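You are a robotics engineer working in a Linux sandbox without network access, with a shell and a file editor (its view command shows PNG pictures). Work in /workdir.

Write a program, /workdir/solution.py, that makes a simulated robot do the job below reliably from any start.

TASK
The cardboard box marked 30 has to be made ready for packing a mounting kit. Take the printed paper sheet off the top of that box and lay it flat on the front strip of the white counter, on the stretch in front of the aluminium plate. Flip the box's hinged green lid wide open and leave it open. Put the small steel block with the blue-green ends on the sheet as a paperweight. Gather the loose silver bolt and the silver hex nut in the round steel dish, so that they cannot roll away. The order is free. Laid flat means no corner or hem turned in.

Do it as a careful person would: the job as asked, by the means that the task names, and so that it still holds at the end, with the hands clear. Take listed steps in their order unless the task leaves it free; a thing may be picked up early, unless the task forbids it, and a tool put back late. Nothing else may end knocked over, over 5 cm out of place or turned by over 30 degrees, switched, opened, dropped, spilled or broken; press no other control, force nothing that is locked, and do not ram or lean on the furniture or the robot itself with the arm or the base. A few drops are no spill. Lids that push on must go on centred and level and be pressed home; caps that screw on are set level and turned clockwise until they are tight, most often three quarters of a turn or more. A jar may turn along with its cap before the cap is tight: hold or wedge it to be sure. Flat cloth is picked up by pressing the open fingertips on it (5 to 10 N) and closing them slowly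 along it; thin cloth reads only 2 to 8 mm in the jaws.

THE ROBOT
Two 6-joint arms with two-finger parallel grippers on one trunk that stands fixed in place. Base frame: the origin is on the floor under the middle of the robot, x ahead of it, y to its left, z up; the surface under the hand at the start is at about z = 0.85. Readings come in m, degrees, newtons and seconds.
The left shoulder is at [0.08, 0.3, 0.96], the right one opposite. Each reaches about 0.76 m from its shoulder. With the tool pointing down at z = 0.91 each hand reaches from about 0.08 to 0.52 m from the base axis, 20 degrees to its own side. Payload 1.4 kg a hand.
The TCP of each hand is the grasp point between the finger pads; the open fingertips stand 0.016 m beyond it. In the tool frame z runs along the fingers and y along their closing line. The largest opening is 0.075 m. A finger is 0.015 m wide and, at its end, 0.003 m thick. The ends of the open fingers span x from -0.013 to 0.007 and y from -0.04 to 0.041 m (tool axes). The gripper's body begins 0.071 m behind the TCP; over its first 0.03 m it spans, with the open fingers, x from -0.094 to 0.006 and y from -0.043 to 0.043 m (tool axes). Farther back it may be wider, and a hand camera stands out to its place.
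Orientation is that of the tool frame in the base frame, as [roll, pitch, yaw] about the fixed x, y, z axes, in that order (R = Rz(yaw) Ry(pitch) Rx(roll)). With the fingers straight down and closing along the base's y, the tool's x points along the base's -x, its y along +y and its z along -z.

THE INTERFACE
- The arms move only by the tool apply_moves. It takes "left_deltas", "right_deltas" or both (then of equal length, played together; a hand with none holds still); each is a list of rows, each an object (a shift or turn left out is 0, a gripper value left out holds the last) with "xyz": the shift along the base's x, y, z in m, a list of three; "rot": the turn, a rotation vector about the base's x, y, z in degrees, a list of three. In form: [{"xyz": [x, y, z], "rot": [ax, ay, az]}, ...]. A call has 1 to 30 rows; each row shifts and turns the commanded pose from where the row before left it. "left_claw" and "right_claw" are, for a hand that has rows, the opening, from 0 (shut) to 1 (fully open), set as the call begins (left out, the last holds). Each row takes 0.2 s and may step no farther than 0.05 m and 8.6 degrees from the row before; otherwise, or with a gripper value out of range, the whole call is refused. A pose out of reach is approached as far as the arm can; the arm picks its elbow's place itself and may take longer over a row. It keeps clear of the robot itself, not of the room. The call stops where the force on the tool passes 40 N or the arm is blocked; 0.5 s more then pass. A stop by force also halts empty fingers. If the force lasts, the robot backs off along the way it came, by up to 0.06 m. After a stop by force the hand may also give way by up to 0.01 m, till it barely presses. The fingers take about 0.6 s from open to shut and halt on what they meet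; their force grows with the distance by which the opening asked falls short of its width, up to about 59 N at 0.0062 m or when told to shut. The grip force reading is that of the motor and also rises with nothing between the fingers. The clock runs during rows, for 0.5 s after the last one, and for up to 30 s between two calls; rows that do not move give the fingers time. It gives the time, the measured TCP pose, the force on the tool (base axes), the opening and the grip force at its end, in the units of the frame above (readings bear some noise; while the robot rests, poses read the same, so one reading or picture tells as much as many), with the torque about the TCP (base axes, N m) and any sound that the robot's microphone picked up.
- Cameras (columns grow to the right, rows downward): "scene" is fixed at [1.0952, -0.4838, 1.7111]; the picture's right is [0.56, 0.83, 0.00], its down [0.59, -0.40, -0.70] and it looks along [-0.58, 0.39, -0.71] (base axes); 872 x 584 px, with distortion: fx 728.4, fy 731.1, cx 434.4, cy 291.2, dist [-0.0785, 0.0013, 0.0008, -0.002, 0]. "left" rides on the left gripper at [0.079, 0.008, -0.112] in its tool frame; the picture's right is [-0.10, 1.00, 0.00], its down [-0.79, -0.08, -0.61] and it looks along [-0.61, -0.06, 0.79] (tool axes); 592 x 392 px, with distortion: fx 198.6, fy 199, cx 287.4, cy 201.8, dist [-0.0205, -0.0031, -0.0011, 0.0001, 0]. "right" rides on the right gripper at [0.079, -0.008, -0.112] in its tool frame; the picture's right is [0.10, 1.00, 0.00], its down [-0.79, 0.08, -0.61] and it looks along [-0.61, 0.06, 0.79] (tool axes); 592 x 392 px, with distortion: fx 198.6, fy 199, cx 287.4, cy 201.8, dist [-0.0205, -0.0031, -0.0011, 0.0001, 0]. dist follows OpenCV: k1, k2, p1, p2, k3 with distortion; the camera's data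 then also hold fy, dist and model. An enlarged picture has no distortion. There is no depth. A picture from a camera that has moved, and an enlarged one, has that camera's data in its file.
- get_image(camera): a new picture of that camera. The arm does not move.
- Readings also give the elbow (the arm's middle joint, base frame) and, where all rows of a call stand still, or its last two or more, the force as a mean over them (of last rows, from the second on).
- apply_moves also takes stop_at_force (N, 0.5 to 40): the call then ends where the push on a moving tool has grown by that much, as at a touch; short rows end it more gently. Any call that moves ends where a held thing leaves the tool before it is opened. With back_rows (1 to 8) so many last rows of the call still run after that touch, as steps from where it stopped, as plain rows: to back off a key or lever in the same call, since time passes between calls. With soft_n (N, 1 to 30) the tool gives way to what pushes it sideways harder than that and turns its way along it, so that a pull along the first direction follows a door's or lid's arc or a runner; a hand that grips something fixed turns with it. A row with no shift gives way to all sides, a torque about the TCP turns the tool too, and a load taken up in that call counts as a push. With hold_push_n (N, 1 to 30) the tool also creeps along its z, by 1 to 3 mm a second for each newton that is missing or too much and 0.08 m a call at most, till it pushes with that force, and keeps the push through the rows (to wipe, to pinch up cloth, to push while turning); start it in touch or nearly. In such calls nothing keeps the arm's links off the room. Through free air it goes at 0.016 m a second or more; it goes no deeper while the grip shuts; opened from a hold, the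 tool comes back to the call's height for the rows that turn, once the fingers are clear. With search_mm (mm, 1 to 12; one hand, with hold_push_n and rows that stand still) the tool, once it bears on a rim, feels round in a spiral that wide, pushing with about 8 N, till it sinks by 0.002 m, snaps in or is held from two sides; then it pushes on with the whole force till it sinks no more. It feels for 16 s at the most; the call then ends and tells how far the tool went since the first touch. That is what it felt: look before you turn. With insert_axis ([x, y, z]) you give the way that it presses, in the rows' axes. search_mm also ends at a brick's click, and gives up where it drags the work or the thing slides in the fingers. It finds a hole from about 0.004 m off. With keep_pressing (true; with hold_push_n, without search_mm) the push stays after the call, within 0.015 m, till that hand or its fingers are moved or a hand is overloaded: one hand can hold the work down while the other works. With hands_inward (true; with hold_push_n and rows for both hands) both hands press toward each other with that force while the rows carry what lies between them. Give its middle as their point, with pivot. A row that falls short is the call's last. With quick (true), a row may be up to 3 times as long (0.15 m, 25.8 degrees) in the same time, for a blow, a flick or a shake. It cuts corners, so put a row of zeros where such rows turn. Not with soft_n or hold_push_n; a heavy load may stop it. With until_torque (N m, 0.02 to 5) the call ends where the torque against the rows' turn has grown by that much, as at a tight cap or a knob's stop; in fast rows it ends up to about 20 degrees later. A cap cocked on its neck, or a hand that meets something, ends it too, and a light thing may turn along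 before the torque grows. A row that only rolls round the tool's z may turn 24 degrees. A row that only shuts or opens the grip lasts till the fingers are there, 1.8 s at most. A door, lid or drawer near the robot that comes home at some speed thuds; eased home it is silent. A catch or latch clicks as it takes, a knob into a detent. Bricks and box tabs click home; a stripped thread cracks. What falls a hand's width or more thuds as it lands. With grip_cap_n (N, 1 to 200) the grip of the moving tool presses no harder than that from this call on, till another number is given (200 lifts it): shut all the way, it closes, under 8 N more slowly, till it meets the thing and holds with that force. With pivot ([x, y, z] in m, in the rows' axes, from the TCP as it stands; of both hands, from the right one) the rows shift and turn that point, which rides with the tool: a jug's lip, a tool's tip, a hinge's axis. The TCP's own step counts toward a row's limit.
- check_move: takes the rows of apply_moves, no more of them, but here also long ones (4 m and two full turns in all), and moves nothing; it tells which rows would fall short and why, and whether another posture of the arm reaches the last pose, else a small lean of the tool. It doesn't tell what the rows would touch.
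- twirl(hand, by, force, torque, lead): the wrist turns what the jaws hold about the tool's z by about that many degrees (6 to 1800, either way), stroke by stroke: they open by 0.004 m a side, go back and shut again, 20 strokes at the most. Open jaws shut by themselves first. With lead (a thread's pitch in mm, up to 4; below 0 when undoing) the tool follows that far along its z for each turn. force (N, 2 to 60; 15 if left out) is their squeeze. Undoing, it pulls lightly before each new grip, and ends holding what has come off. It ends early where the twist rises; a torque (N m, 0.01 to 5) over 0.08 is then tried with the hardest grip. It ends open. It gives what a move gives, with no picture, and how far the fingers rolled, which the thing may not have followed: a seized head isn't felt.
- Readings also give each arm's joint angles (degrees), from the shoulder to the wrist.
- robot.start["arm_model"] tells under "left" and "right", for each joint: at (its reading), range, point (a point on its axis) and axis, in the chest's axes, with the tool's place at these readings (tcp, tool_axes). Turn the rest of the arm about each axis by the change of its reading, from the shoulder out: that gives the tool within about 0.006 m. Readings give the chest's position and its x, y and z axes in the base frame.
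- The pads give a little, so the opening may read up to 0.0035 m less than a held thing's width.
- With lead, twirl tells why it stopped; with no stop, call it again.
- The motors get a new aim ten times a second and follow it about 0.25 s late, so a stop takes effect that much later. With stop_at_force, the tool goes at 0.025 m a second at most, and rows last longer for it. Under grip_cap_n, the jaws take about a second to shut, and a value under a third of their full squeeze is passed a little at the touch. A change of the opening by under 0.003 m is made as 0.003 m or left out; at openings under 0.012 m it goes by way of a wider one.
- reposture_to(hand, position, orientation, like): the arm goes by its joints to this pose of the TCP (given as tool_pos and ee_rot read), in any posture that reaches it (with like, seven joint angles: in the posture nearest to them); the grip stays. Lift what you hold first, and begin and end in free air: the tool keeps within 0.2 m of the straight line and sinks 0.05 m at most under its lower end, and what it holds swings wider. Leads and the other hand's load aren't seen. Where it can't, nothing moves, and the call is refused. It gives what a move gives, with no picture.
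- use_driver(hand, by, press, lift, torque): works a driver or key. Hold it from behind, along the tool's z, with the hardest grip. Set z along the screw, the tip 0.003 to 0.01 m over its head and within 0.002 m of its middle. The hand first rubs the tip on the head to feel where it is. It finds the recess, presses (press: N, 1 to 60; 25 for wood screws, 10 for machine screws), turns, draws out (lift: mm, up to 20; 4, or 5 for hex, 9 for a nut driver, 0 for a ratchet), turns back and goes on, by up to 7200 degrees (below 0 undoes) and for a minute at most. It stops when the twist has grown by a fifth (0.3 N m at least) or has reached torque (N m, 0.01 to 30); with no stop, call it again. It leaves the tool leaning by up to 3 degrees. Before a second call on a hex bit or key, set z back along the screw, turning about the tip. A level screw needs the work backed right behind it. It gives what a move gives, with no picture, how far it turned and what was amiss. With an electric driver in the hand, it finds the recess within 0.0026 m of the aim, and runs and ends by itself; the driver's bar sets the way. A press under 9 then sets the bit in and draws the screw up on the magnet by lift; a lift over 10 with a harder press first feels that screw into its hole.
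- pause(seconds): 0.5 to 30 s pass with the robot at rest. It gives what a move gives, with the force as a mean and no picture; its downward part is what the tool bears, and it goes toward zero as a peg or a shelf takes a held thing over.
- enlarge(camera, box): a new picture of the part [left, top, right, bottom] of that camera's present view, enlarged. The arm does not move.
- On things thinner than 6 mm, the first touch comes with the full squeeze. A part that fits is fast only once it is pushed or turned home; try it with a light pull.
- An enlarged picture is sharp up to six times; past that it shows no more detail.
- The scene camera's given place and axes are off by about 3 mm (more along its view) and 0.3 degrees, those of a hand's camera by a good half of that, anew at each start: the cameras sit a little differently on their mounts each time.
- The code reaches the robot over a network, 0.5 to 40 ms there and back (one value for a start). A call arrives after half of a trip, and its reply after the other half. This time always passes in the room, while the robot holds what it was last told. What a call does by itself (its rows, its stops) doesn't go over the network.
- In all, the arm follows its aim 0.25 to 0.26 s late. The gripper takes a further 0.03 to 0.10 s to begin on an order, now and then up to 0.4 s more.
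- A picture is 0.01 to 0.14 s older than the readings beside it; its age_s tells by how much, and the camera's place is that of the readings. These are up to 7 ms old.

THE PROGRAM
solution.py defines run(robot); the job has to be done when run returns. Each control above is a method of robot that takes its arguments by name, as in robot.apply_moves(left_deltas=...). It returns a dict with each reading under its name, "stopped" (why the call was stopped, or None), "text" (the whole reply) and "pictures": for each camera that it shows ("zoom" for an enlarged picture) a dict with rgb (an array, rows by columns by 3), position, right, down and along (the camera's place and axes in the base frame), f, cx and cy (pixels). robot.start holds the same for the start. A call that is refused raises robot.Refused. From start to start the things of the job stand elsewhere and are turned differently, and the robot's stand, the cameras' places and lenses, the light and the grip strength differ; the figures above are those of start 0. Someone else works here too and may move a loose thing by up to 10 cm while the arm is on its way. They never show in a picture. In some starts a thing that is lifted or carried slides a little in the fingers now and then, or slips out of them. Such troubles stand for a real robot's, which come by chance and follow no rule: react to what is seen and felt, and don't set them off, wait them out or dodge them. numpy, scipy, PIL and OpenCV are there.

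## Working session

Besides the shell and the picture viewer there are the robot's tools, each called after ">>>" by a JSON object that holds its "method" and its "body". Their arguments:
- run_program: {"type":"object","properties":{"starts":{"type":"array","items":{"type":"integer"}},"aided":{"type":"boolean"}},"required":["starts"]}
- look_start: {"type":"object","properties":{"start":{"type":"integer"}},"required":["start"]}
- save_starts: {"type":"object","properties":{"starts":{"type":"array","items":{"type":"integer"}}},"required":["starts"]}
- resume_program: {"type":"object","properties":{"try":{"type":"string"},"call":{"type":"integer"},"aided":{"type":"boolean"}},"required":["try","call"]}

Start 0 reads:
clock: 0.0
left_tool_pos: [0.3975, 0.3005, 0.8852]
left_ee_rot: [179.6, 0.1, 179.5]
left_contact_force: [-0.5, 0.7, -0.3]
left_torque: [0.02, 0.02, -0.03]
left_opening: 0.075
left_finger_force: 0.1
left_joint angles: [0.2, 26.7, 0.0, 93.2, 59.9, 90.4, -0.3]
left_elbow: [0.199, 0.2999, 1.1958]
right_tool_pos: [0.3976, -0.3022, 0.8845]
right_ee_rot: [-179.8, 0.1, 180.0]
right_contact_force: [0.5, -1.0, -0.1]
right_torque: [-0.02, 0.02, 0.02]
right_opening: 0.075
right_finger_force: 0.1
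right_joint angles: [-0.3, 26.8, 0.0, 93.3, 59.8, 90.2, -0.3]
right_elbow: [0.1992, -0.3011, 1.1959]
chest position: [0.0, -0.0001, 0.9601]
chest axes: [[1.0, 0.0, 0.0], [0.0, 1.0, 0.0], [0.0, 0.0, 1.0]]
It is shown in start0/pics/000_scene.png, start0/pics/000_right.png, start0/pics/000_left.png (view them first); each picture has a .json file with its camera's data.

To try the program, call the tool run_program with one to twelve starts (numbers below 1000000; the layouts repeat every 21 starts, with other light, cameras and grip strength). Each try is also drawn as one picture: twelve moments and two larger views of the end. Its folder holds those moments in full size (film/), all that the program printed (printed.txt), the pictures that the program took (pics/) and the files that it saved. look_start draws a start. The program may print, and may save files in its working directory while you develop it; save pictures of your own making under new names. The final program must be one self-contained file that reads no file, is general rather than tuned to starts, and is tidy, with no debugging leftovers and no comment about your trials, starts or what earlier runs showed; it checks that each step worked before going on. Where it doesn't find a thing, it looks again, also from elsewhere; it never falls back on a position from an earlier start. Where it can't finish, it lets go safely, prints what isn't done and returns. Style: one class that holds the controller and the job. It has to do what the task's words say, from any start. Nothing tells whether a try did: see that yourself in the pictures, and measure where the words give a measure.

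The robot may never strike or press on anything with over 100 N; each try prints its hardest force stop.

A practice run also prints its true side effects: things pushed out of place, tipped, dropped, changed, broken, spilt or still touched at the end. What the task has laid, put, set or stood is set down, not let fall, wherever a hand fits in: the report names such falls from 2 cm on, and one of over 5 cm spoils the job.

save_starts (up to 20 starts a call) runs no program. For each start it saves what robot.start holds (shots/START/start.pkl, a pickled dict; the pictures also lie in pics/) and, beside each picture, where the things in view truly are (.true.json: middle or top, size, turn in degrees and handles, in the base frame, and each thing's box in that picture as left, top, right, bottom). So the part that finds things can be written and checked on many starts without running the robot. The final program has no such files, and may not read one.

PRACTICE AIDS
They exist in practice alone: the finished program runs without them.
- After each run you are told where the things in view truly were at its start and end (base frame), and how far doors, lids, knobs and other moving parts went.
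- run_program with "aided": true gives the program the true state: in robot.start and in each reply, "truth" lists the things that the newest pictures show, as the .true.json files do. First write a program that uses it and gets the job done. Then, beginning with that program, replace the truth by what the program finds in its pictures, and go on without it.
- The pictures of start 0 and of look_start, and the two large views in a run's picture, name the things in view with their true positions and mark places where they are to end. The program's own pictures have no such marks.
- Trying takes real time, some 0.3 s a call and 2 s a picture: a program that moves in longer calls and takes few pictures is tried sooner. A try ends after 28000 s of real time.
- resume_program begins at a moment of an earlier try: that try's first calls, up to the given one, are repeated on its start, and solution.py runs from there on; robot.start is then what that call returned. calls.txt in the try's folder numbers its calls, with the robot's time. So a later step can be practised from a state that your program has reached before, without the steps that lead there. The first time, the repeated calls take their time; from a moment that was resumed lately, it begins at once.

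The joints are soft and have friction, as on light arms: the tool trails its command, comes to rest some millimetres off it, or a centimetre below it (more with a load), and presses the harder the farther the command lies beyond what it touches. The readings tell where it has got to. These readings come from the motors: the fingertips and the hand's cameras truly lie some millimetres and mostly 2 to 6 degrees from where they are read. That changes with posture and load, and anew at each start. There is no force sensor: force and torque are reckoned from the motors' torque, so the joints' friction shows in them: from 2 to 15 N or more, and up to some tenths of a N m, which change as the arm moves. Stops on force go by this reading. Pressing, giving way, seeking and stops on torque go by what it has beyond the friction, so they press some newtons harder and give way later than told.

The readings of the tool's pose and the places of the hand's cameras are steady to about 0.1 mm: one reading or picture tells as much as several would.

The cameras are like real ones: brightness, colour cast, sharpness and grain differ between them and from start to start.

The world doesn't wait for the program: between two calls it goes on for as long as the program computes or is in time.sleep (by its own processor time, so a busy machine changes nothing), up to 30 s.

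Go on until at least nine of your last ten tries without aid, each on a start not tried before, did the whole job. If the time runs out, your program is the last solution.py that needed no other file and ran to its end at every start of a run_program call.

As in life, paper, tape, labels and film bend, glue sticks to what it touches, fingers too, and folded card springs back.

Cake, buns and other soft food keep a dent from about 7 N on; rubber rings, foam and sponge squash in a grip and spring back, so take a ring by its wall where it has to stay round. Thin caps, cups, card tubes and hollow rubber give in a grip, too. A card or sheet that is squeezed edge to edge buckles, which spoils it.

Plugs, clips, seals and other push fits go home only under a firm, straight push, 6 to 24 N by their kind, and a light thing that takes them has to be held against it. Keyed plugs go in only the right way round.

```bash
cd /workdir; ls -laR . | head -50; cat start0/pics/*.json; nproc; python3 -c "import cv2, scipy, numpy, PIL; print(cv2.__version__, scipy.__version__, numpy.__version__, PIL.__version__)"; python3 --version
```

```text
.:
total 16
drwxr-xr-x  4 agent agent 4096 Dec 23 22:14 .
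drwxr-xr-x 22 root  root  4096 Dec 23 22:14 ..
drwxr-xr-x  2 agent agent 4096 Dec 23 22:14 pics
drwxr-xr-x  3 agent agent 4096 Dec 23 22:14 start0

./pics:
total 8
drwxr-xr-x 2 agent agent 4096 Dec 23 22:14 .
drwxr-xr-x 4 agent agent 4096 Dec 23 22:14 ..

./start0:
total 12
drwxr-xr-x 3 agent agent 4096 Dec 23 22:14 .
drwxr-xr-x 4 agent agent 4096 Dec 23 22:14 ..
drwxr-xr-x 2 agent agent 4096 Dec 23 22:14 pics

./start0/pics:
total 1296
drwxr-xr-x 2 agent agent   4096 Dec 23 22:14 .
drwxr-xr-x 3 agent agent   4096 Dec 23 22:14 ..
-rw-r--r-- 1 agent agent    278 Jan  1  1970 000_left.json
-rw-r--r-- 1 agent agent 306249 Jan  1  1970 000_left.png
-rw-r--r-- 1 agent agent    278 Jan  1  1970 000_right.json
-rw-r--r-- 1 agent agent 349579 Jan  1  1970 000_right.png
-rw-r--r-- 1 agent agent    275 Jan  1  1970 000_scene.json
-rw-r--r-- 1 agent agent 646209 Jan  1  1970 000_scene.png
{"position": [0.3183, 0.3095, 0.9979], "right": [0.1051, 0.9944, 0.0079], "down": [0.785, -0.0879, 0.6133], "along": [0.6105, -0.0582, -0.7899], "f": 198.6, "cx": 287.4, "cy": 201.8, "fy": 199.0, "dist": [-0.0205, -0.0031, -0.0011, 0.0001, 0], "model": "radial", "age_s": 0.035}{"position": [0.3185, -0.3099, 0.9968], "right": [-0.099, 0.9951, -0.004], "down": [0.7858, 0.0806, 0.6132], "along": [0.6105, 0.0576, -0.7899], "f": 198.6, "cx": 287.4, "cy": 201.8, "fy": 199.0, "dist": [-0.0205, -0.0031, -0.0011, 0.0001, 0], "model": "radial", "age_s": 0.025}{"position": [1.0952, -0.4838, 1.7111], "right": [0.555, 0.8318, 0.0], "down": [0.5942, -0.3965, -0.6998], "along": [-0.5821, 0.3884, -0.7143], "f": 728.4, "cx": 434.4, "cy": 291.2, "fy": 731.1, "dist": [-0.0785, 0.0013, 0.0008, -0.002, 0], "model": "radial", "age_s": 0.045}2
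4.12.0 1.16.1 2.3.5 12.3.0
Python 3.13.15
```

View /workdir/start0/pics/000_scene.png

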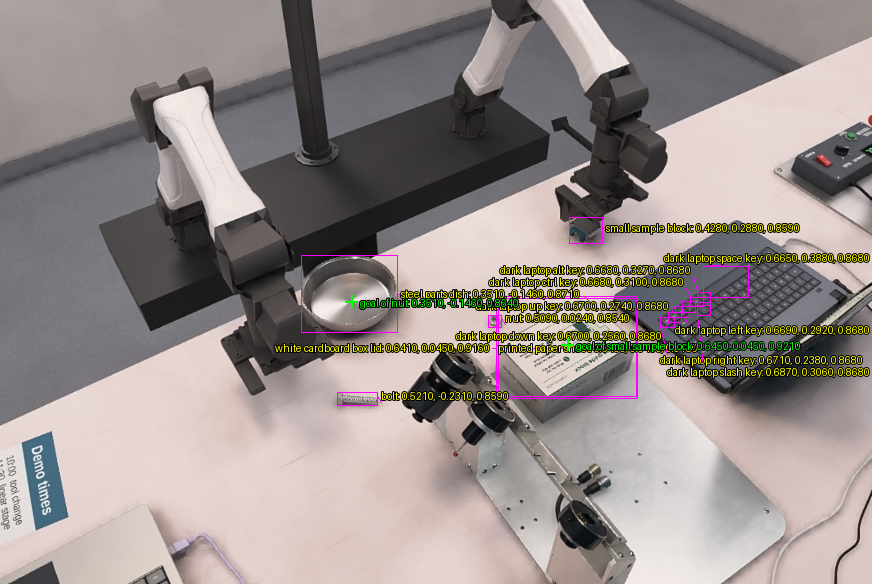

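View /workdir/start0/pics/000_right.png

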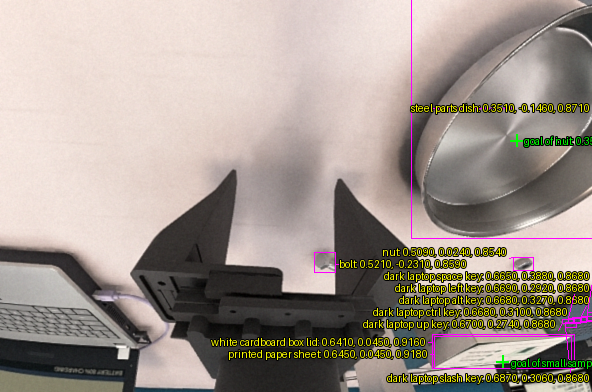

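View /workdir/start0/pics/000_left.png

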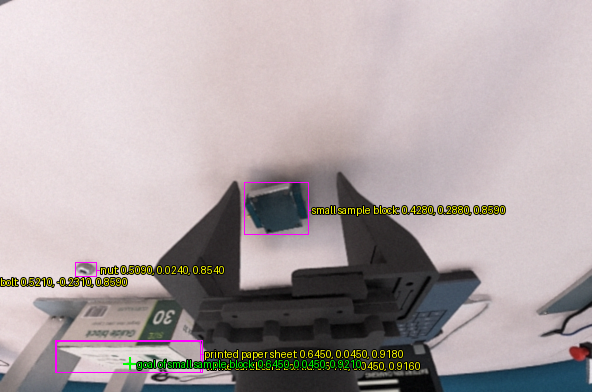

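>>> {"method": "save_starts", "body": {"starts": [0,1,2,3,4,5,6,7,8,9,10,11,12,13,14,15,16,17,18,19]}}

```text
shots/0: start.pkl, pics/000_scene.true.json, pics/000_right.true.json, pics/000_left.true.json
start 1: the simulator could not run this start; take another
start 2: the simulator could not run this start; take another
shots/3: start.pkl, pics/000_scene.true.json, pics/000_right.true.json, pics/000_left.true.json
shots/4: start.pkl, pics/000_scene.true.json, pics/000_right.true.json, pics/000_left.true.json
shots/5: start.pkl, pics/000_scene.true.json, pics/000_right.true.json, pics/000_left.true.json
shots/6: start.pkl, pics/000_scene.true.json, pics/000_right.true.json, pics/000_left.true.json
shots/7: start.pkl, pics/000_scene.true.json, pics/000_right.true.json, pics/000_left.true.json
shots/8: start.pkl, pics/000_scene.true.json, pics/000_right.true.json, pics/000_left.true.json
shots/9: start.pkl, pics/000_scene.true.json, pics/000_right.true.json, pics/000_left.true.json
shots/10: start.pkl, pics/000_scene.true.json, pics/000_right.true.json, pics/000_left.true.json
shots/11: start.pkl, pics/000_scene.true.json, pics/000_right.true.json, pics/000_left.true.json
shots/12: start.pkl, pics/000_scene.true.json, pics/000_right.true.json, pics/000_left.true.json
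start 13: the simulator could not run this start; take another
shots/14: start.pkl, pics/000_scene.true.json, pics/000_right.true.json, pics/000_left.true.json
shots/15: start.pkl, pics/000_scene.true.json, pics/000_right.true.json, pics/000_left.true.json
shots/16: start.pkl, pics/000_scene.true.json, pics/000_right.true.json, pics/000_left.true.json
start 17: the simulator could not run this start; take another
shots/18: start.pkl, pics/000_scene.true.json, pics/000_right.true.json, pics/000_left.true.json
shots/19: start.pkl, pics/000_scene.true.json, pics/000_right.true.json, pics/000_left.true.json
```

```bash
cd /workdir; ls -R shots/0; python3 -c "
import json
d=json.load(open('shots/0/pics/000_scene.true.json'))
print(type(d))
for t in (d if isinstance(d,list) else d.items()): print(t)
"
python3 -c "
import pickle
d=pickle.load(open('shots/0/start.pkl','rb'))
for k,v in d.items():
    if k=='pictures':
        for c,p in v.items(): print(c,{kk:(vv if kk!='rgb' else vv.shape) for kk,vv in p.items()})
    else: print(k,repr(v))
"
```

```text
shots/0:
pics
start.pkl

shots/0/pics:
000_left.json
000_left.png
000_left.true.json
000_right.json
000_right.png
000_right.true.json
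000_scene.json
000_scene.png
000_scene.true.json
<class 'dict'>
('time_s', 0.0)
('things', [{'name': 'printed paper sheet', 'centre': [0.645, 0.045, 0.918], 'corners': [[0.699, -0.037, 0.918], [0.698, 0.128, 0.919], [0.591, 0.128, 0.918], [0.592, -0.037, 0.92]], 'top_z': 0.92, 'own_corners': [[0.591, 0.128, 0.918], [0.592, -0.037, 0.92], [0.699, -0.037, 0.918], [0.698, 0.128, 0.919]], 'lies_open': 1.0, 'box': [498, 298, 636, 396]}, {'name': 'counter front strip', 'top': [0.405, 0.07, 0.85], 'size': [1.12, 0.25], 'yaw': -90.0}, {'name': 'white cardboard box lid', 'centre': [0.641, 0.045, 0.916], 'handles': [[0.592, 0.045, 0.917]], 'moves': 'turns', 'axis': [0.0, 1.0, 0.0], 'pivot': [0.701, 0.046, 0.918], 'now': -0.0, 'shut_open': [0.0, 165.0], 'box': [496, 296, 637, 398]}, {'name': 'small sample block', 'centre': [0.428, 0.288, 0.859], 'size': [0.05, 0.047, 0.019], 'yaw': -81.0, 'tilt': 0, 'foot_top_z': [0.85, 0.869], 'box': [569, 217, 602, 243]}, {'name': 'bolt', 'centre': [0.521, -0.231, 0.859], 'size': [0.058, 0.02, 0.017], 'yaw': 53.0, 'tilt': 0, 'foot_top_z': [0.85, 0.867], 'box': [337, 392, 377, 405]}, {'name': 'parts dish', 'top': [0.351, -0.146, 0.864], 'size': [0.094, 0.094], 'yaw': -12.0}, {'name': 'nut', 'centre': [0.509, 0.024, 0.854], 'size': [0.019, 0.016, 0.008], 'yaw': 159.0, 'tilt': 0, 'foot_top_z': [0.85, 0.858], 'box': [488, 315, 501, 327]}, {'name': 'steel parts dish', 'centre': [0.351, -0.146, 0.871], 'size': [0.15, 0.146, 0.042], 'yaw': -12.0, 'tilt': 0, 'foot_top_z': [0.85, 0.892], 'box': [301, 255, 397, 332]}, {'name': 'dark laptop ctrl key', 'centre': [0.668, 0.31, 0.868], 'handles': [[0.668, 0.31, 0.869]], 'moves': 'slides', 'axis': [0.0, 0.0, -1.0], 'now': -0.0, 'shut_open': [0.0, 0.002], 'box': [690, 297, 703, 306]}, {'name': 'dark laptop alt key',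 'centre': [0.668, 0.327, 0.868], 'handles': [[0.668, 0.327, 0.869]], 'moves': 'slides', 'axis': [0.0, 0.0, -1.0], 'now': -0.0, 'shut_open': [0.0, 0.002], 'box': [697, 292, 710, 302]}, {'name': 'dark laptop left key', 'centre': [0.669, 0.292, 0.868], 'handles': [[0.669, 0.292, 0.869]], 'moves': 'slides', 'axis': [0.0, 0.0, -1.0], 'now': -0.0, 'shut_open': [0.0, 0.002], 'box': [682, 301, 695, 312]}, {'name': 'dark laptop up key', 'centre': [0.67, 0.274, 0.868], 'handles': [[0.67, 0.274, 0.869]], 'moves': 'slides', 'axis': [0.0, 0.0, -1.0], 'now': -0.0, 'shut_open': [0.0, 0.002], 'box': [675, 306, 689, 317]}, {'name': 'dark laptop down key', 'centre': [0.67, 0.256, 0.868], 'handles': [[0.67, 0.256, 0.869]], 'moves': 'slides', 'axis': [0.0, 0.0, -1.0], 'now': -0.0, 'shut_open': [0.0, 0.002], 'box': [668, 312, 681, 322]}, {'name': 'dark laptop right key', 'centre': [0.671, 0.238, 0.868], 'handles': [[0.671, 0.238, 0.869]], 'moves': 'slides', 'axis': [0.0, 0.0, -1.0], 'now': -0.0, 'shut_open': [0.0, 0.002], 'box': [660, 317, 674, 327]}, {'name': 'dark laptop space key', 'centre': [0.665, 0.388, 0.868], 'handles': [[0.665, 0.388, 0.869]], 'moves': 'slides', 'axis': [0.0, 0.0, -1.0], 'now': -0.0, 'shut_open': [0.0, 0.002], 'box': [703, 266, 748, 297]}, {'name': 'dark laptop slash key', 'centre': [0.687, 0.306, 0.868], 'handles': [[0.687, 0.306, 0.869]], 'moves': 'slides', 'axis': [0.0, 0.0, -1.0], 'now': -0.0, 'shut_open': [0.0, 0.002], 'box': [697, 305, 710, 315]}])
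stopped None
text 'clock: 0.0\nleft_tool_pos: [0.3975, 0.3005, 0.8852]\nleft_ee_rot: [179.6, 0.1, 179.5]\nleft_contact_force: [-0.5, 0.7, -0.3]\nleft_torque: [0.02, 0.02, -0.03]\nleft_opening: 0.075\nleft_finger_force: 0.1\nleft_joint angles: [0.2, 26.7, 0.0, 93.2, 59.9, 90.4, -0.3]\nleft_elbow: [0.199, 0.2999, 1.1958]\nright_tool_pos: [0.3976, -0.3022, 0.8845]\nright_ee_rot: [-179.8, 0.1, 180.0]\nright_contact_force: [0.5, -1.0, -0.1]\nright_torque: [-0.02, 0.02, 0.02]\nright_opening: 0.075\nright_finger_force: 0.1\nright_joint angles: [-0.3, 26.8, 0.0, 93.3, 59.8, 90.2, -0.3]\nright_elbow: [0.1992, -0.3011, 1.1959]\nchest position: [0.0, -0.0001, 0.9601]\nchest axes: [[1.0, 0.0, 0.0], [0.0, 1.0, 0.0], [0.0, 0.0, 1.0]]'
clock 0.0
left_tool_pos [0.3975, 0.3005, 0.8852]
left_ee_rot [179.6, 0.1, 179.5]
left_contact_force [-0.5, 0.7, -0.3]
left_torque [0.02, 0.02, -0.03]
left_opening 0.075
left_finger_force 0.1
left_joint angles [0.2, 26.7, 0.0, 93.2, 59.9, 90.4, -0.3]
left_elbow [0.199, 0.2999, 1.1958]
right_tool_pos [0.3976, -0.3022, 0.8845]
right_ee_rot [-179.8, 0.1, 180.0]
right_contact_force [0.5, -1.0, -0.1]
right_torque [-0.02, 0.02, 0.02]
right_opening 0.075
right_finger_force 0.1
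right_joint angles [-0.3, 26.8, 0.0, 93.3, 59.8, 90.2, -0.3]
right_elbow [0.1992, -0.3011, 1.1959]
chest position [0.0, -0.0001, 0.9601]
chest axes [[1.0, 0.0, 0.0], [0.0, 1.0, 0.0], [0.0, 0.0, 1.0]]
scene {'position': array([ 1.0952, -0.4838,  1.7111]), 'right': array([0.555 , 0.8318, 0.    ]), 'down': array([ 0.5942, -0.3965, -0.6998]), 'along': array([-0.5821,  0.3884, -0.7143]), 'f': 728.4, 'cx': 434.4, 'cy': 291.2, 'fy': 731.1, 'dist': array([-0.0785,  0.0013,  0.0008, -0.002 ,  0.    ]), 'model': 'radial', 'age_s': 0.045, 'rgb': (584, 872, 3)}
right {'position': array([ 0.3185, -0.3099,  0.9968]), 'right': array([-0.099 ,  0.9951, -0.004 ]), 'down': array([0.7858, 0.0806, 0.6132]), 'along': array([ 0.6105,  0.0576, -0.7899]), 'f': 198.6, 'cx': 287.4, 'cy': 201.8, 'fy': 199.0, 'dist': array([-0.0205, -0.0031, -0.0011,  0.0001,  0.    ]), 'model': 'radial', 'age_s': 0.025, 'rgb': (392, 592, 3)}
left {'position': array([0.3183, 0.3095, 0.9979]), 'right': array([0.1051, 0.9944, 0.0079]), 'down': array([ 0.785 , -0.0879,  0.6133]), 'along': array([ 0.6105, -0.0582, -0.7899]), 'f': 198.6, 'cx': 287.4, 'cy': 201.8, 'fy': 199.0, 'dist': array([-0.0205, -0.0031, -0.0011,  0.0001,  0.    ]), 'model': 'radial', 'age_s': 0.035, 'rgb': (392, 592, 3)}
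arm_model {'left': {'at': [0.16, 26.72, 0.0, 93.21, 59.92, 90.42, -0.32], 'range': [[-148.0, 173.0], [-88.0, 118.0], [0.0, 0.0], [2.0, 175.0], [-88.0, 88.0], [2.0, 178.0], [-118.0, 118.0]], 'point': [[0.06, 0.3, -0.0409], [0.08, 0.2999, 0.0], [0.08, 0.2999, 0.0], [0.1987, 0.2996, 0.2358], [0.441, 0.2989, 0.1656], [0.4807, 0.2988, 0.0917], [0.4413, 0.2992, 0.0563]], 'axis': [[0.0, 0.0, -1.0], [0.0028, 1.0, 0.0], [0.0, 0.0, 0.0], [0.0028, 1.0, 0.0], [0.0028, 1.0, 0.0], [1.0, -0.0028, 0.0025], [-0.0026, -0.0074, 1.0]], 'slides': [False, False, False, False, False, False, False], 'tcp': [0.3976, 0.3005, -0.0748], 'tool_axes': [[-1.0, 0.0085, -0.0025], [0.0085, 0.9999, 0.0074], [0.0026, 0.0074, -1.0]]}, 'right': {'at': [-0.26, 26.8, 0.0, 93.28, 59.79, 90.22, -0.28], 'range': [[-148.0, 173.0], [-88.0, 118.0], [0.0, 0.0], [2.0, 175.0], [-88.0, 88.0], [2.0, 178.0], [-118.0, 118.0]], 'point': [[0.06, -0.3, -0.0409], [0.08, -0.3001, 0.0], [0.08, -0.3001, 0.0], [0.199, -0.3006, 0.2357], [0.4411, -0.3017, 0.1648], [0.4808, -0.3019, 0.0909], [0.4414, -0.3018, 0.0555]], 'axis': [[0.0, 0.0, 1.0], [0.0045, 1.0, 0.0], [0.0, 0.0, 0.0], [0.0045, 1.0, 0.0], [0.0045, 1.0, 0.0], [-1.0, 0.0045, -0.0023], [0.0023, -0.0038, -1.0]], 'slides': [False, False, False, False, False, False, False], 'tcp': [0.3977, -0.3023, -0.0756], 'tool_axes': [[-1.0, -0.0004, -0.0023], [-0.0004, 1.0, -0.0038], [0.0023, -0.0038, -1.0]]}}
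```

```bash
cd /workdir; python3 -c "
import json,glob,os
for s in sorted(int(x) for x in os.listdir('shots')):
    print('---',s)
    seen={}
    for c in ['scene','left','right']:
        d=json.load(open(f'shots/{s}/pics/000_{c}.true.json'))
        for t in d['things']:
            if 'laptop' in t['name']: continue
            if t['name'] not in seen:
                seen[t['name']]=1
                print(c[0],{k:v for k,v in t.items() if k not in ('box','own_corners','moves','shut_open','now','lies_open')})
"

```

```text
--- 0
s {'name': 'printed paper sheet', 'centre': [0.645, 0.045, 0.918], 'corners': [[0.699, -0.037, 0.918], [0.698, 0.128, 0.919], [0.591, 0.128, 0.918], [0.592, -0.037, 0.92]], 'top_z': 0.92}
s {'name': 'counter front strip', 'top': [0.405, 0.07, 0.85], 'size': [1.12, 0.25], 'yaw': -90.0}
s {'name': 'white cardboard box lid', 'centre': [0.641, 0.045, 0.916], 'handles': [[0.592, 0.045, 0.917]], 'axis': [0.0, 1.0, 0.0], 'pivot': [0.701, 0.046, 0.918]}
s {'name': 'small sample block', 'centre': [0.428, 0.288, 0.859], 'size': [0.05, 0.047, 0.019], 'yaw': -81.0, 'tilt': 0, 'foot_top_z': [0.85, 0.869]}
s {'name': 'bolt', 'centre': [0.521, -0.231, 0.859], 'size': [0.058, 0.02, 0.017], 'yaw': 53.0, 'tilt': 0, 'foot_top_z': [0.85, 0.867]}
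s {'name': 'parts dish', 'top': [0.351, -0.146, 0.864], 'size': [0.094, 0.094], 'yaw': -12.0}
s {'name': 'nut', 'centre': [0.509, 0.024, 0.854], 'size': [0.019, 0.016, 0.008], 'yaw': 159.0, 'tilt': 0, 'foot_top_z': [0.85, 0.858]}
s {'name': 'steel parts dish', 'centre': [0.351, -0.146, 0.871], 'size': [0.15, 0.146, 0.042], 'yaw': -12.0, 'tilt': 0, 'foot_top_z': [0.85, 0.892]}
--- 3
s {'name': 'printed paper sheet', 'centre': [0.645, 0.045, 0.918], 'corners': [[0.699, -0.037, 0.918], [0.698, 0.128, 0.919], [0.591, 0.128, 0.918], [0.592, -0.037, 0.92]], 'top_z': 0.92}
s {'name': 'counter front strip', 'top': [0.405, 0.07, 0.85], 'size': [1.12, 0.25], 'yaw': -90.0}
s {'name': 'white cardboard box lid', 'centre': [0.641, 0.045, 0.916], 'handles': [[0.592, 0.045, 0.917]], 'axis': [0.0, 1.0, 0.0], 'pivot': [0.701, 0.046, 0.918]}
s {'name': 'small sample block', 'centre': [0.378, 0.216, 0.859], 'size': [0.05, 0.047, 0.019], 'yaw': -42.0, 'tilt': 0, 'foot_top_z': [0.85, 0.869]}
s {'name': 'bolt', 'centre': [0.521, -0.194, 0.859], 'size': [0.058, 0.02, 0.017], 'yaw': 98.0, 'tilt': 0, 'foot_top_z': [0.85, 0.867]}
s {'name': 'nut', 'centre': [0.536, 0.037, 0.854], 'size': [0.019, 0.016, 0.008], 'yaw': 74.0, 'tilt': 0, 'foot_top_z': [0.85, 0.858]}
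s {'name': 'steel parts dish', 'centre': [0.355, -0.207, 0.871], 'size': [0.15, 0.146, 0.042], 'yaw': -71.0, 'tilt': 0, 'foot_top_z': [0.85, 0.892]}
s {'name': 'suction tool', 'centre': [0.67, -0.192, 1.026], 'size': [0.085, 0.048, 0.048], 'yaw': 87.0, 'tilt': 45, 'foot_top_z': [0.979, 1.073]}
--- 4
s {'name': 'printed paper sheet', 'centre': [0.695, 0.145, 0.918], 'corners': [[0.749, 0.063, 0.918], [0.748, 0.228, 0.919], [0.641, 0.228, 0.918], [0.642, 0.063, 0.92]], 'top_z': 0.92}
s {'name': 'counter front strip', 'top': [0.455, 0.17, 0.85], 'size': [1.12, 0.25], 'yaw': -90.0}
s {'name': 'white cardboard box lid', 'centre': [0.691, 0.145, 0.916], 'handles': [[0.642, 0.145, 0.917]], 'axis': [0.0, 1.0, 0.0], 'pivot': [0.751, 0.146, 0.918]}
s {'name': 'small sample block', 'centre': [0.56, 0.416, 0.859], 'size': [0.05, 0.047, 0.019], 'yaw': -39.0, 'tilt': 0, 'foot_top_z': [0.85, 0.869]}
s {'name': 'bolt', 'centre': [0.582, -0.058, 0.859], 'size': [0.058, 0.02, 0.017], 'yaw': 21.0, 'tilt': 0, 'foot_top_z': [0.85, 0.867]}
s {'name': 'parts dish', 'top': [0.411, -0.057, 0.864], 'size': [0.094, 0.094], 'yaw': -135.0}
s {'name': 'nut', 'centre': [0.437, 0.114, 0.854], 'size': [0.019, 0.016, 0.008], 'yaw': -60.0, 'tilt': 0, 'foot_top_z': [0.85, 0.858]}
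s {'name': 'steel parts dish', 'centre': [0.411, -0.057, 0.871], 'size': [0.15, 0.146, 0.042], 'yaw': -135.0, 'tilt': 0, 'foot_top_z': [0.85, 0.892]}
s {'name': 'demo flyer', 'centre': [0.435, -0.63, 0.85], 'corners': [[0.52, -0.533, 0.85], [0.372, -0.518, 0.85], [0.35, -0.727, 0.85], [0.498, -0.742, 0.85]], 'top_z': 0.85}
--- 5
s {'name': 'printed paper sheet', 'centre': [0.695, 0.195, 0.918], 'corners': [[0.749, 0.113, 0.918], [0.748, 0.278, 0.919], [0.641, 0.278, 0.918], [0.642, 0.113, 0.92]], 'top_z': 0.92}
s {'name': 'counter front strip', 'top': [0.455, 0.22, 0.85], 'size': [1.12, 0.25], 'yaw': -90.0}
s {'name': 'white cardboard box lid', 'centre': [0.691, 0.195, 0.916], 'handles': [[0.642, 0.195, 0.917]], 'axis': [0.0, 1.0, 0.0], 'pivot': [0.751, 0.196, 0.918]}
s {'name': 'small sample block', 'centre': [0.386, 0.466, 0.859], 'size': [0.05, 0.047, 0.019], 'yaw': -134.0, 'tilt': 0, 'foot_top_z': [0.85, 0.869]}
s {'name': 'bolt', 'centre': [0.551, -0.058, 0.859], 'size': [0.058, 0.02, 0.017], 'yaw': -2.0, 'tilt': 0, 'foot_top_z': [0.85, 0.867]}
s {'name': 'parts dish', 'top': [0.409, -0.15, 0.864], 'size': [0.094, 0.094], 'yaw': -153.0}
s {'name': 'nut', 'centre': [0.416, 0.101, 0.854], 'size': [0.019, 0.016, 0.008], 'yaw': 49.0, 'tilt': 0, 'foot_top_z': [0.85, 0.858]}
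s {'name': 'steel parts dish', 'centre': [0.409, -0.15, 0.871], 'size': [0.15, 0.146, 0.042], 'yaw': -153.0, 'tilt': 0, 'foot_top_z': [0.85, 0.892]}
s {'name': 'demo flyer', 'centre': [0.435, -0.58, 0.85], 'corners': [[0.52, -0.483, 0.85], [0.372, -0.468, 0.85], [0.35, -0.677, 0.85], [0.498, -0.692, 0.85]], 'top_z': 0.85}
s {'name': 'white cardboard box', 'centre': [0.696, 0.195, 0.886], 'size': [0.168, 0.111, 0.061], 'yaw': -90.0, 'tilt': 0, 'foot_top_z': [0.856, 0.917]}
s {'name': 'right top drawer', 'centre': [0.539, -0.52, 0.708], 'handles': [[0.306, -0.52, 0.756]], 'axis': [-1.0, 0.0, 0.0]}
--- 6
s {'name': 'printed paper sheet', 'centre': [0.645, 0.045, 0.918], 'corners': [[0.699, -0.037, 0.918], [0.698, 0.128, 0.919], [0.591, 0.128, 0.918], [0.592, -0.037, 0.92]], 'top_z': 0.92}
s {'name': 'counter front strip', 'top': [0.405, 0.07, 0.85], 'size': [1.12, 0.25], 'yaw': -90.0}
s {'name': 'white cardboard box lid', 'centre': [0.641, 0.045, 0.916], 'handles': [[0.592, 0.045, 0.917]], 'axis': [0.0, 1.0, 0.0], 'pivot': [0.701, 0.046, 0.918]}
s {'name': 'small sample block', 'centre': [0.467, 0.219, 0.859], 'size': [0.05, 0.047, 0.019], 'yaw': -86.0, 'tilt': 0, 'foot_top_z': [0.85, 0.869]}
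s {'name': 'bolt', 'centre': [0.513, -0.278, 0.859], 'size': [0.058, 0.02, 0.017], 'yaw': -9.0, 'tilt': 0, 'foot_top_z': [0.85, 0.867]}
s {'name': 'parts dish', 'top': [0.337, -0.105, 0.864], 'size': [0.094, 0.094], 'yaw': 166.0}
s {'name': 'nut', 'centre': [0.539, -0.147, 0.854], 'size': [0.019, 0.016, 0.008], 'yaw': 93.0, 'tilt': 0, 'foot_top_z': [0.85, 0.858]}
s {'name': 'steel parts dish', 'centre': [0.337, -0.105, 0.871], 'size': [0.15, 0.146, 0.042], 'yaw': 166.0, 'tilt': 0, 'foot_top_z': [0.85, 0.892]}
--- 7
s {'name': 'printed paper sheet', 'centre': [0.645, 0.045, 0.918], 'corners': [[0.699, -0.037, 0.918], [0.698, 0.128, 0.919], [0.591, 0.128, 0.918], [0.592, -0.037, 0.92]], 'top_z': 0.92}
s {'name': 'counter front strip', 'top': [0.405, 0.07, 0.85], 'size': [1.12, 0.25], 'yaw': -90.0}
s {'name': 'white cardboard box lid', 'centre': [0.641, 0.045, 0.916], 'handles': [[0.592, 0.045, 0.917]], 'axis': [0.0, 1.0, 0.0], 'pivot': [0.701, 0.046, 0.918]}
s {'name': 'small sample block', 'centre': [0.402, 0.396, 0.859], 'size': [0.05, 0.047, 0.019], 'yaw': -55.0, 'tilt': 0, 'foot_top_z': [0.85, 0.869]}
s {'name': 'bolt', 'centre': [0.507, -0.149, 0.859], 'size': [0.058, 0.02, 0.017], 'yaw': -157.0, 'tilt': 0, 'foot_top_z': [0.85, 0.867]}
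s {'name': 'parts dish', 'top': [0.352, -0.192, 0.864], 'size': [0.094, 0.094], 'yaw': -112.0}
s {'name': 'nut', 'centre': [0.531, -0.082, 0.854], 'size': [0.019, 0.016, 0.008], 'yaw': -131.0, 'tilt': 0, 'foot_top_z': [0.85, 0.858]}
s {'name': 'steel parts dish', 'centre': [0.352, -0.192, 0.871], 'size': [0.15, 0.146, 0.042], 'yaw': -112.0, 'tilt': 0, 'foot_top_z': [0.85, 0.892]}
s {'name': 'suction tool', 'centre': [0.67, -0.192, 1.026], 'size': [0.085, 0.048, 0.048], 'yaw': 87.0, 'tilt': 45, 'foot_top_z': [0.979, 1.073]}
--- 8
s {'name': 'printed paper sheet', 'centre': [0.695, -0.105, 0.918], 'corners': [[0.749, -0.187, 0.918], [0.748, -0.022, 0.919], [0.641, -0.022, 0.918], [0.642, -0.187, 0.92]], 'top_z': 0.92}
s {'name': 'counter front strip', 'top': [0.455, -0.08, 0.85], 'size': [1.12, 0.25], 'yaw': -90.0}
s {'name': 'white cardboard box lid', 'centre': [0.691, -0.105, 0.916], 'handles': [[0.642, -0.105, 0.917]], 'axis': [0.0, 1.0, 0.0], 'pivot': [0.751, -0.104, 0.918]}
s {'name': 'small sample block', 'centre': [0.52, 0.132, 0.859], 'size': [0.05, 0.047, 0.019], 'yaw': -116.0, 'tilt': 0, 'foot_top_z': [0.85, 0.869]}
s {'name': 'bolt', 'centre': [0.585, -0.433, 0.859], 'size': [0.058, 0.02, 0.017], 'yaw': 29.0, 'tilt': 0, 'foot_top_z': [0.85, 0.867]}
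s {'name': 'parts dish', 'top': [0.42, -0.46, 0.864], 'size': [0.094, 0.094], 'yaw': 45.0}
s {'name': 'nut', 'centre': [0.494, -0.178, 0.854], 'size': [0.019, 0.016, 0.008], 'yaw': -44.0, 'tilt': 0, 'foot_top_z': [0.85, 0.858]}
s {'name': 'steel parts dish', 'centre': [0.42, -0.46, 0.871], 'size': [0.15, 0.146, 0.042], 'yaw': 45.0, 'tilt': 0, 'foot_top_z': [0.85, 0.892]}
--- 9
s {'name': 'printed paper sheet', 'centre': [0.695, -0.105, 0.918], 'corners': [[0.749, -0.187, 0.918], [0.748, -0.022, 0.919], [0.641, -0.022, 0.918], [0.642, -0.187, 0.92]], 'top_z': 0.92}
s {'name': 'counter front strip', 'top': [0.455, -0.08, 0.85], 'size': [1.12, 0.25], 'yaw': -90.0}
s {'name': 'white cardboard box lid', 'centre': [0.691, -0.105, 0.916], 'handles': [[0.642, -0.105, 0.917]], 'axis': [0.0, 1.0, 0.0], 'pivot': [0.751, -0.104, 0.918]}
s {'name': 'small sample block', 'centre': [0.376, 0.193, 0.859], 'size': [0.05, 0.047, 0.019], 'yaw': -26.0, 'tilt': 0, 'foot_top_z': [0.85, 0.869]}
s {'name': 'bolt', 'centre': [0.472, -0.295, 0.859], 'size': [0.058, 0.02, 0.017], 'yaw': -50.0, 'tilt': 0, 'foot_top_z': [0.85, 0.867]}
s {'name': 'parts dish', 'top': [0.463, -0.477, 0.864], 'size': [0.094, 0.094], 'yaw': -113.0}
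s {'name': 'nut', 'centre': [0.513, -0.231, 0.854], 'size': [0.019, 0.016, 0.008], 'yaw': -127.0, 'tilt': 0, 'foot_top_z': [0.85, 0.858]}
s {'name': 'steel parts dish', 'centre': [0.463, -0.477, 0.871], 'size': [0.15, 0.146, 0.042], 'yaw': -113.0, 'tilt': 0, 'foot_top_z': [0.85, 0.892]}
--- 10
s {'name': 'printed paper sheet', 'centre': [0.695, 0.145, 0.918], 'corners': [[0.749, 0.063, 0.918], [0.748, 0.228, 0.919], [0.641, 0.228, 0.918], [0.642, 0.063, 0.92]], 'top_z': 0.92}
s {'name': 'counter front strip', 'top': [0.455, 0.17, 0.85], 'size': [1.12, 0.25], 'yaw': -90.0}
s {'name': 'white cardboard box lid', 'centre': [0.691, 0.145, 0.916], 'handles': [[0.642, 0.145, 0.917]], 'axis': [0.0, 1.0, 0.0], 'pivot': [0.751, 0.146, 0.918]}
s {'name': 'small sample block', 'centre': [0.531, 0.505, 0.859], 'size': [0.05, 0.047, 0.019], 'yaw': -89.0, 'tilt': 0, 'foot_top_z': [0.85, 0.869]}
s {'name': 'bolt', 'centre': [0.59, -0.051, 0.859], 'size': [0.058, 0.02, 0.017], 'yaw': -47.0, 'tilt': 0, 'foot_top_z': [0.85, 0.867]}
s {'name': 'parts dish', 'top': [0.407, -0.05, 0.864], 'size': [0.094, 0.094], 'yaw': -70.0}
s {'name': 'nut', 'centre': [0.497, 0.126, 0.854], 'size': [0.019, 0.016, 0.008], 'yaw': -106.0, 'tilt': 0, 'foot_top_z': [0.85, 0.858]}
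s {'name': 'steel parts dish', 'centre': [0.407, -0.05, 0.871], 'size': [0.15, 0.146, 0.042], 'yaw': -70.0, 'tilt': 0, 'foot_top_z': [0.85, 0.892]}
s {'name': 'demo flyer', 'centre': [0.435, -0.63, 0.85], 'corners': [[0.52, -0.533, 0.85], [0.372, -0.518, 0.85], [0.35, -0.727, 0.85], [0.498, -0.742, 0.85]], 'top_z': 0.85}
--- 11
s {'name': 'printed paper sheet', 'centre': [0.695, 0.145, 0.918], 'corners': [[0.749, 0.063, 0.918], [0.748, 0.228, 0.919], [0.641, 0.228, 0.918], [0.642, 0.063, 0.92]], 'top_z': 0.92}
s {'name': 'counter front strip', 'top': [0.455, 0.17, 0.85], 'size': [1.12, 0.25], 'yaw': -90.0}
s {'name': 'white cardboard box lid', 'centre': [0.691, 0.145, 0.916], 'handles': [[0.642, 0.145, 0.917]], 'axis': [0.0, 1.0, 0.0], 'pivot': [0.751, 0.146, 0.918]}
s {'name': 'small sample block', 'centre': [0.481, 0.452, 0.859], 'size': [0.05, 0.047, 0.019], 'yaw': 160.0, 'tilt': 0, 'foot_top_z': [0.85, 0.869]}
s {'name': 'bolt', 'centre': [0.502, -0.062, 0.859], 'size': [0.058, 0.02, 0.017], 'yaw': 106.0, 'tilt': 0, 'foot_top_z': [0.85, 0.867]}
s {'name': 'parts dish', 'top': [0.445, -0.226, 0.864], 'size': [0.094, 0.094], 'yaw': -109.0}
s {'name': 'nut', 'centre': [0.431, 0.033, 0.854], 'size': [0.019, 0.016, 0.008], 'yaw': -128.0, 'tilt': 0, 'foot_top_z': [0.85, 0.858]}
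s {'name': 'steel parts dish', 'centre': [0.445, -0.226, 0.871], 'size': [0.15, 0.146, 0.042], 'yaw': -109.0, 'tilt': 0, 'foot_top_z': [0.85, 0.892]}
s {'name': 'white cardboard box', 'centre': [0.696, 0.145, 0.886], 'size': [0.168, 0.111, 0.061], 'yaw': -90.0, 'tilt': 0, 'foot_top_z': [0.856, 0.917]}
--- 12
s {'name': 'printed paper sheet', 'centre': [0.695, 0.095, 0.918], 'corners': [[0.749, 0.013, 0.918], [0.748, 0.178, 0.919], [0.641, 0.178, 0.918], [0.642, 0.013, 0.92]], 'top_z': 0.92}
s {'name': 'counter front strip', 'top': [0.455, 0.12, 0.85], 'size': [1.12, 0.25], 'yaw': -90.0}
s {'name': 'white cardboard box lid', 'centre': [0.691, 0.095, 0.916], 'handles': [[0.642, 0.095, 0.917]], 'axis': [0.0, 1.0, 0.0], 'pivot': [0.751, 0.096, 0.918]}
s {'name': 'small sample block', 'centre': [0.572, 0.362, 0.859], 'size': [0.05, 0.047, 0.019], 'yaw': 79.0, 'tilt': 0, 'foot_top_z': [0.85, 0.869]}
s {'name': 'bolt', 'centre': [0.442, -0.114, 0.859], 'size': [0.058, 0.02, 0.017], 'yaw': -129.0, 'tilt': 0, 'foot_top_z': [0.85, 0.867]}
s {'name': 'parts dish', 'top': [0.419, -0.28, 0.864], 'size': [0.094, 0.094], 'yaw': -35.0}
s {'name': 'nut', 'centre': [0.507, 0.06, 0.854], 'size': [0.019, 0.016, 0.008], 'yaw': -102.0, 'tilt': 0, 'foot_top_z': [0.85, 0.858]}
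s {'name': 'steel parts dish', 'centre': [0.419, -0.28, 0.871], 'size': [0.15, 0.146, 0.042], 'yaw': -35.0, 'tilt': 0, 'foot_top_z': [0.85, 0.892]}
--- 14
s {'name': 'printed paper sheet', 'centre': [0.645, 0.045, 0.918], 'corners': [[0.699, -0.037, 0.918], [0.698, 0.128, 0.919], [0.591, 0.128, 0.918], [0.592, -0.037, 0.92]], 'top_z': 0.92}
s {'name': 'counter front strip', 'top': [0.405, 0.07, 0.85], 'size': [1.12, 0.25], 'yaw': -90.0}
s {'name': 'white cardboard box lid', 'centre': [0.641, 0.045, 0.916], 'handles': [[0.592, 0.045, 0.917]], 'axis': [0.0, 1.0, 0.0], 'pivot': [0.701, 0.046, 0.918]}
s {'name': 'small sample block', 'centre': [0.49, 0.172, 0.859], 'size': [0.05, 0.047, 0.019], 'yaw': 48.0, 'tilt': 0, 'foot_top_z': [0.85, 0.869]}
s {'name': 'bolt', 'centre': [0.481, -0.162, 0.859], 'size': [0.058, 0.02, 0.017], 'yaw': 76.0, 'tilt': 0, 'foot_top_z': [0.85, 0.867]}
s {'name': 'parts dish', 'top': [0.467, -0.303, 0.864], 'size': [0.094, 0.094], 'yaw': -165.0}
s {'name': 'nut', 'centre': [0.449, -0.091, 0.854], 'size': [0.019, 0.016, 0.008], 'yaw': -60.0, 'tilt': 0, 'foot_top_z': [0.85, 0.858]}
s {'name': 'steel parts dish', 'centre': [0.467, -0.303, 0.871], 'size': [0.15, 0.146, 0.042], 'yaw': -165.0, 'tilt': 0, 'foot_top_z': [0.85, 0.892]}
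--- 15
s {'name': 'printed paper sheet', 'centre': [0.645, 0.045, 0.918], 'corners': [[0.699, -0.037, 0.918], [0.698, 0.128, 0.919], [0.591, 0.128, 0.918], [0.592, -0.037, 0.92]], 'top_z': 0.92}
s {'name': 'counter front strip', 'top': [0.405, 0.07, 0.85], 'size': [1.12, 0.25], 'yaw': -90.0}
s {'name': 'white cardboard box lid', 'centre': [0.641, 0.045, 0.916], 'handles': [[0.592, 0.045, 0.917]], 'axis': [0.0, 1.0, 0.0], 'pivot': [0.701, 0.046, 0.918]}
s {'name': 'small sample block', 'centre': [0.502, 0.347, 0.859], 'size': [0.05, 0.047, 0.019], 'yaw': 76.0, 'tilt': 0, 'foot_top_z': [0.85, 0.869]}
s {'name': 'bolt', 'centre': [0.421, -0.118, 0.859], 'size': [0.058, 0.02, 0.017], 'yaw': -152.0, 'tilt': 0, 'foot_top_z': [0.85, 0.867]}
s {'name': 'parts dish', 'top': [0.383, -0.31, 0.864], 'size': [0.094, 0.094], 'yaw': -10.0}
s {'name': 'nut', 'centre': [0.493, 0.009, 0.854], 'size': [0.019, 0.016, 0.008], 'yaw': 148.0, 'tilt': 0, 'foot_top_z': [0.85, 0.858]}
s {'name': 'steel parts dish', 'centre': [0.383, -0.31, 0.871], 'size': [0.15, 0.146, 0.042], 'yaw': -10.0, 'tilt': 0, 'foot_top_z': [0.85, 0.892]}
s {'name': 'suction tool', 'centre': [0.67, -0.192, 1.026], 'size': [0.085, 0.048, 0.048], 'yaw': 87.0, 'tilt': 45, 'foot_top_z': [0.979, 1.073]}
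--- 16
s {'name': 'printed paper sheet', 'centre': [0.695, 0.095, 0.918], 'corners': [[0.749, 0.013, 0.918], [0.748, 0.178, 0.919], [0.641, 0.178, 0.918], [0.642, 0.013, 0.92]], 'top_z': 0.92}
s {'name': 'counter front strip', 'top': [0.455, 0.12, 0.85], 'size': [1.12, 0.25], 'yaw': -90.0}
s {'name': 'white cardboard box lid', 'centre': [0.691, 0.095, 0.916], 'handles': [[0.642, 0.095, 0.917]], 'axis': [0.0, 1.0, 0.0], 'pivot': [0.751, 0.096, 0.918]}
s {'name': 'small sample block', 'centre': [0.404, 0.205, 0.859], 'size': [0.05, 0.047, 0.019], 'yaw': 131.0, 'tilt': 0, 'foot_top_z': [0.85, 0.869]}
s {'name': 'bolt', 'centre': [0.572, -0.017, 0.859], 'size': [0.058, 0.02, 0.017], 'yaw': -56.0, 'tilt': 0, 'foot_top_z': [0.85, 0.867]}
s {'name': 'parts dish', 'top': [0.458, -0.279, 0.864], 'size': [0.094, 0.094], 'yaw': 105.0}
s {'name': 'nut', 'centre': [0.462, 0.057, 0.854], 'size': [0.019, 0.016, 0.008], 'yaw': 0.0, 'tilt': 0, 'foot_top_z': [0.85, 0.858]}
s {'name': 'steel parts dish', 'centre': [0.458, -0.279, 0.871], 'size': [0.15, 0.146, 0.042], 'yaw': 105.0, 'tilt': 0, 'foot_top_z': [0.85, 0.892]}
--- 18
s {'name': 'printed paper sheet', 'centre': [0.695, 0.095, 0.918], 'corners': [[0.749, 0.013, 0.918], [0.748, 0.178, 0.919], [0.641, 0.178, 0.918], [0.642, 0.013, 0.92]], 'top_z': 0.92}
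s {'name': 'counter front strip', 'top': [0.455, 0.12, 0.85], 'size': [1.12, 0.25], 'yaw': -90.0}
s {'name': 'white cardboard box lid', 'centre': [0.691, 0.095, 0.916], 'handles': [[0.642, 0.095, 0.917]], 'axis': [0.0, 1.0, 0.0], 'pivot': [0.751, 0.096, 0.918]}
s {'name': 'small sample block', 'centre': [0.404, 0.212, 0.859], 'size': [0.05, 0.047, 0.019], 'yaw': -23.0, 'tilt': 0, 'foot_top_z': [0.85, 0.869]}
s {'name': 'bolt', 'centre': [0.576, -0.224, 0.859], 'size': [0.058, 0.02, 0.017], 'yaw': -163.0, 'tilt': 0, 'foot_top_z': [0.85, 0.867]}
s {'name': 'parts dish', 'top': [0.425, -0.202, 0.864], 'size': [0.094, 0.094], 'yaw': 119.0}
s {'name': 'nut', 'centre': [0.511, -0.035, 0.854], 'size': [0.019, 0.016, 0.008], 'yaw': -155.0, 'tilt': 0, 'foot_top_z': [0.85, 0.858]}
s {'name': 'steel parts dish', 'centre': [0.425, -0.202, 0.871], 'size': [0.15, 0.146, 0.042], 'yaw': 119.0, 'tilt': 0, 'foot_top_z': [0.85, 0.892]}
--- 19
s {'name': 'printed paper sheet', 'centre': [0.645, 0.045, 0.918], 'corners': [[0.699, -0.037, 0.918], [0.698, 0.128, 0.919], [0.591, 0.128, 0.918], [0.592, -0.037, 0.92]], 'top_z': 0.92}
s {'name': 'counter front strip', 'top': [0.405, 0.07, 0.85], 'size': [1.12, 0.25], 'yaw': -90.0}
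s {'name': 'white cardboard box lid', 'centre': [0.641, 0.045, 0.916], 'handles': [[0.592, 0.045, 0.917]], 'axis': [0.0, 1.0, 0.0], 'pivot': [0.701, 0.046, 0.918]}
s {'name': 'small sample block', 'centre': [0.419, 0.254, 0.859], 'size': [0.05, 0.047, 0.019], 'yaw': 62.0, 'tilt': 0, 'foot_top_z': [0.85, 0.869]}
s {'name': 'bolt', 'centre': [0.492, -0.275, 0.859], 'size': [0.058, 0.02, 0.017], 'yaw': -32.0, 'tilt': 0, 'foot_top_z': [0.85, 0.867]}
s {'name': 'parts dish', 'top': [0.453, -0.151, 0.864], 'size': [0.094, 0.094], 'yaw': 96.0}
s {'name': 'nut', 'centre': [0.448, -0.031, 0.854], 'size': [0.019, 0.016, 0.008], 'yaw': 44.0, 'tilt': 0, 'foot_top_z': [0.85, 0.858]}
s {'name': 'steel parts dish', 'centre': [0.453, -0.151, 0.871], 'size': [0.15, 0.146, 0.042], 'yaw': 96.0, 'tilt': 0, 'foot_top_z': [0.85, 0.892]}
s {'name': 'suction tool', 'centre': [0.67, -0.192, 1.026], 'size': [0.085, 0.048, 0.048], 'yaw': 87.0, 'tilt': 45, 'foot_top_z': [0.979, 1.073]}
```

```bash
cd /workdir; mkdir -p tmp; python3 -c "
import cv2,os,numpy as np
ss=sorted(int(x) for x in os.listdir('shots'))
ims=[]
for s in ss:
    im=cv2.imread(f'shots/{s}/pics/000_scene.png'); cv2.putText(im,str(s),(10,40),0,1.2,(0,0,255),2); ims.append(im)
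for k in range(0,len(ims),4):
    g=ims[k:k+4]
    while len(g)<4: g.append(np.zeros_like(ims[0]))
    cv2.imwrite(f'tmp/m{k//4}.png',np.vstack([np.hstack(g[:2]),np.hstack(g[2:])]))
"

```

```text
(no output)
```

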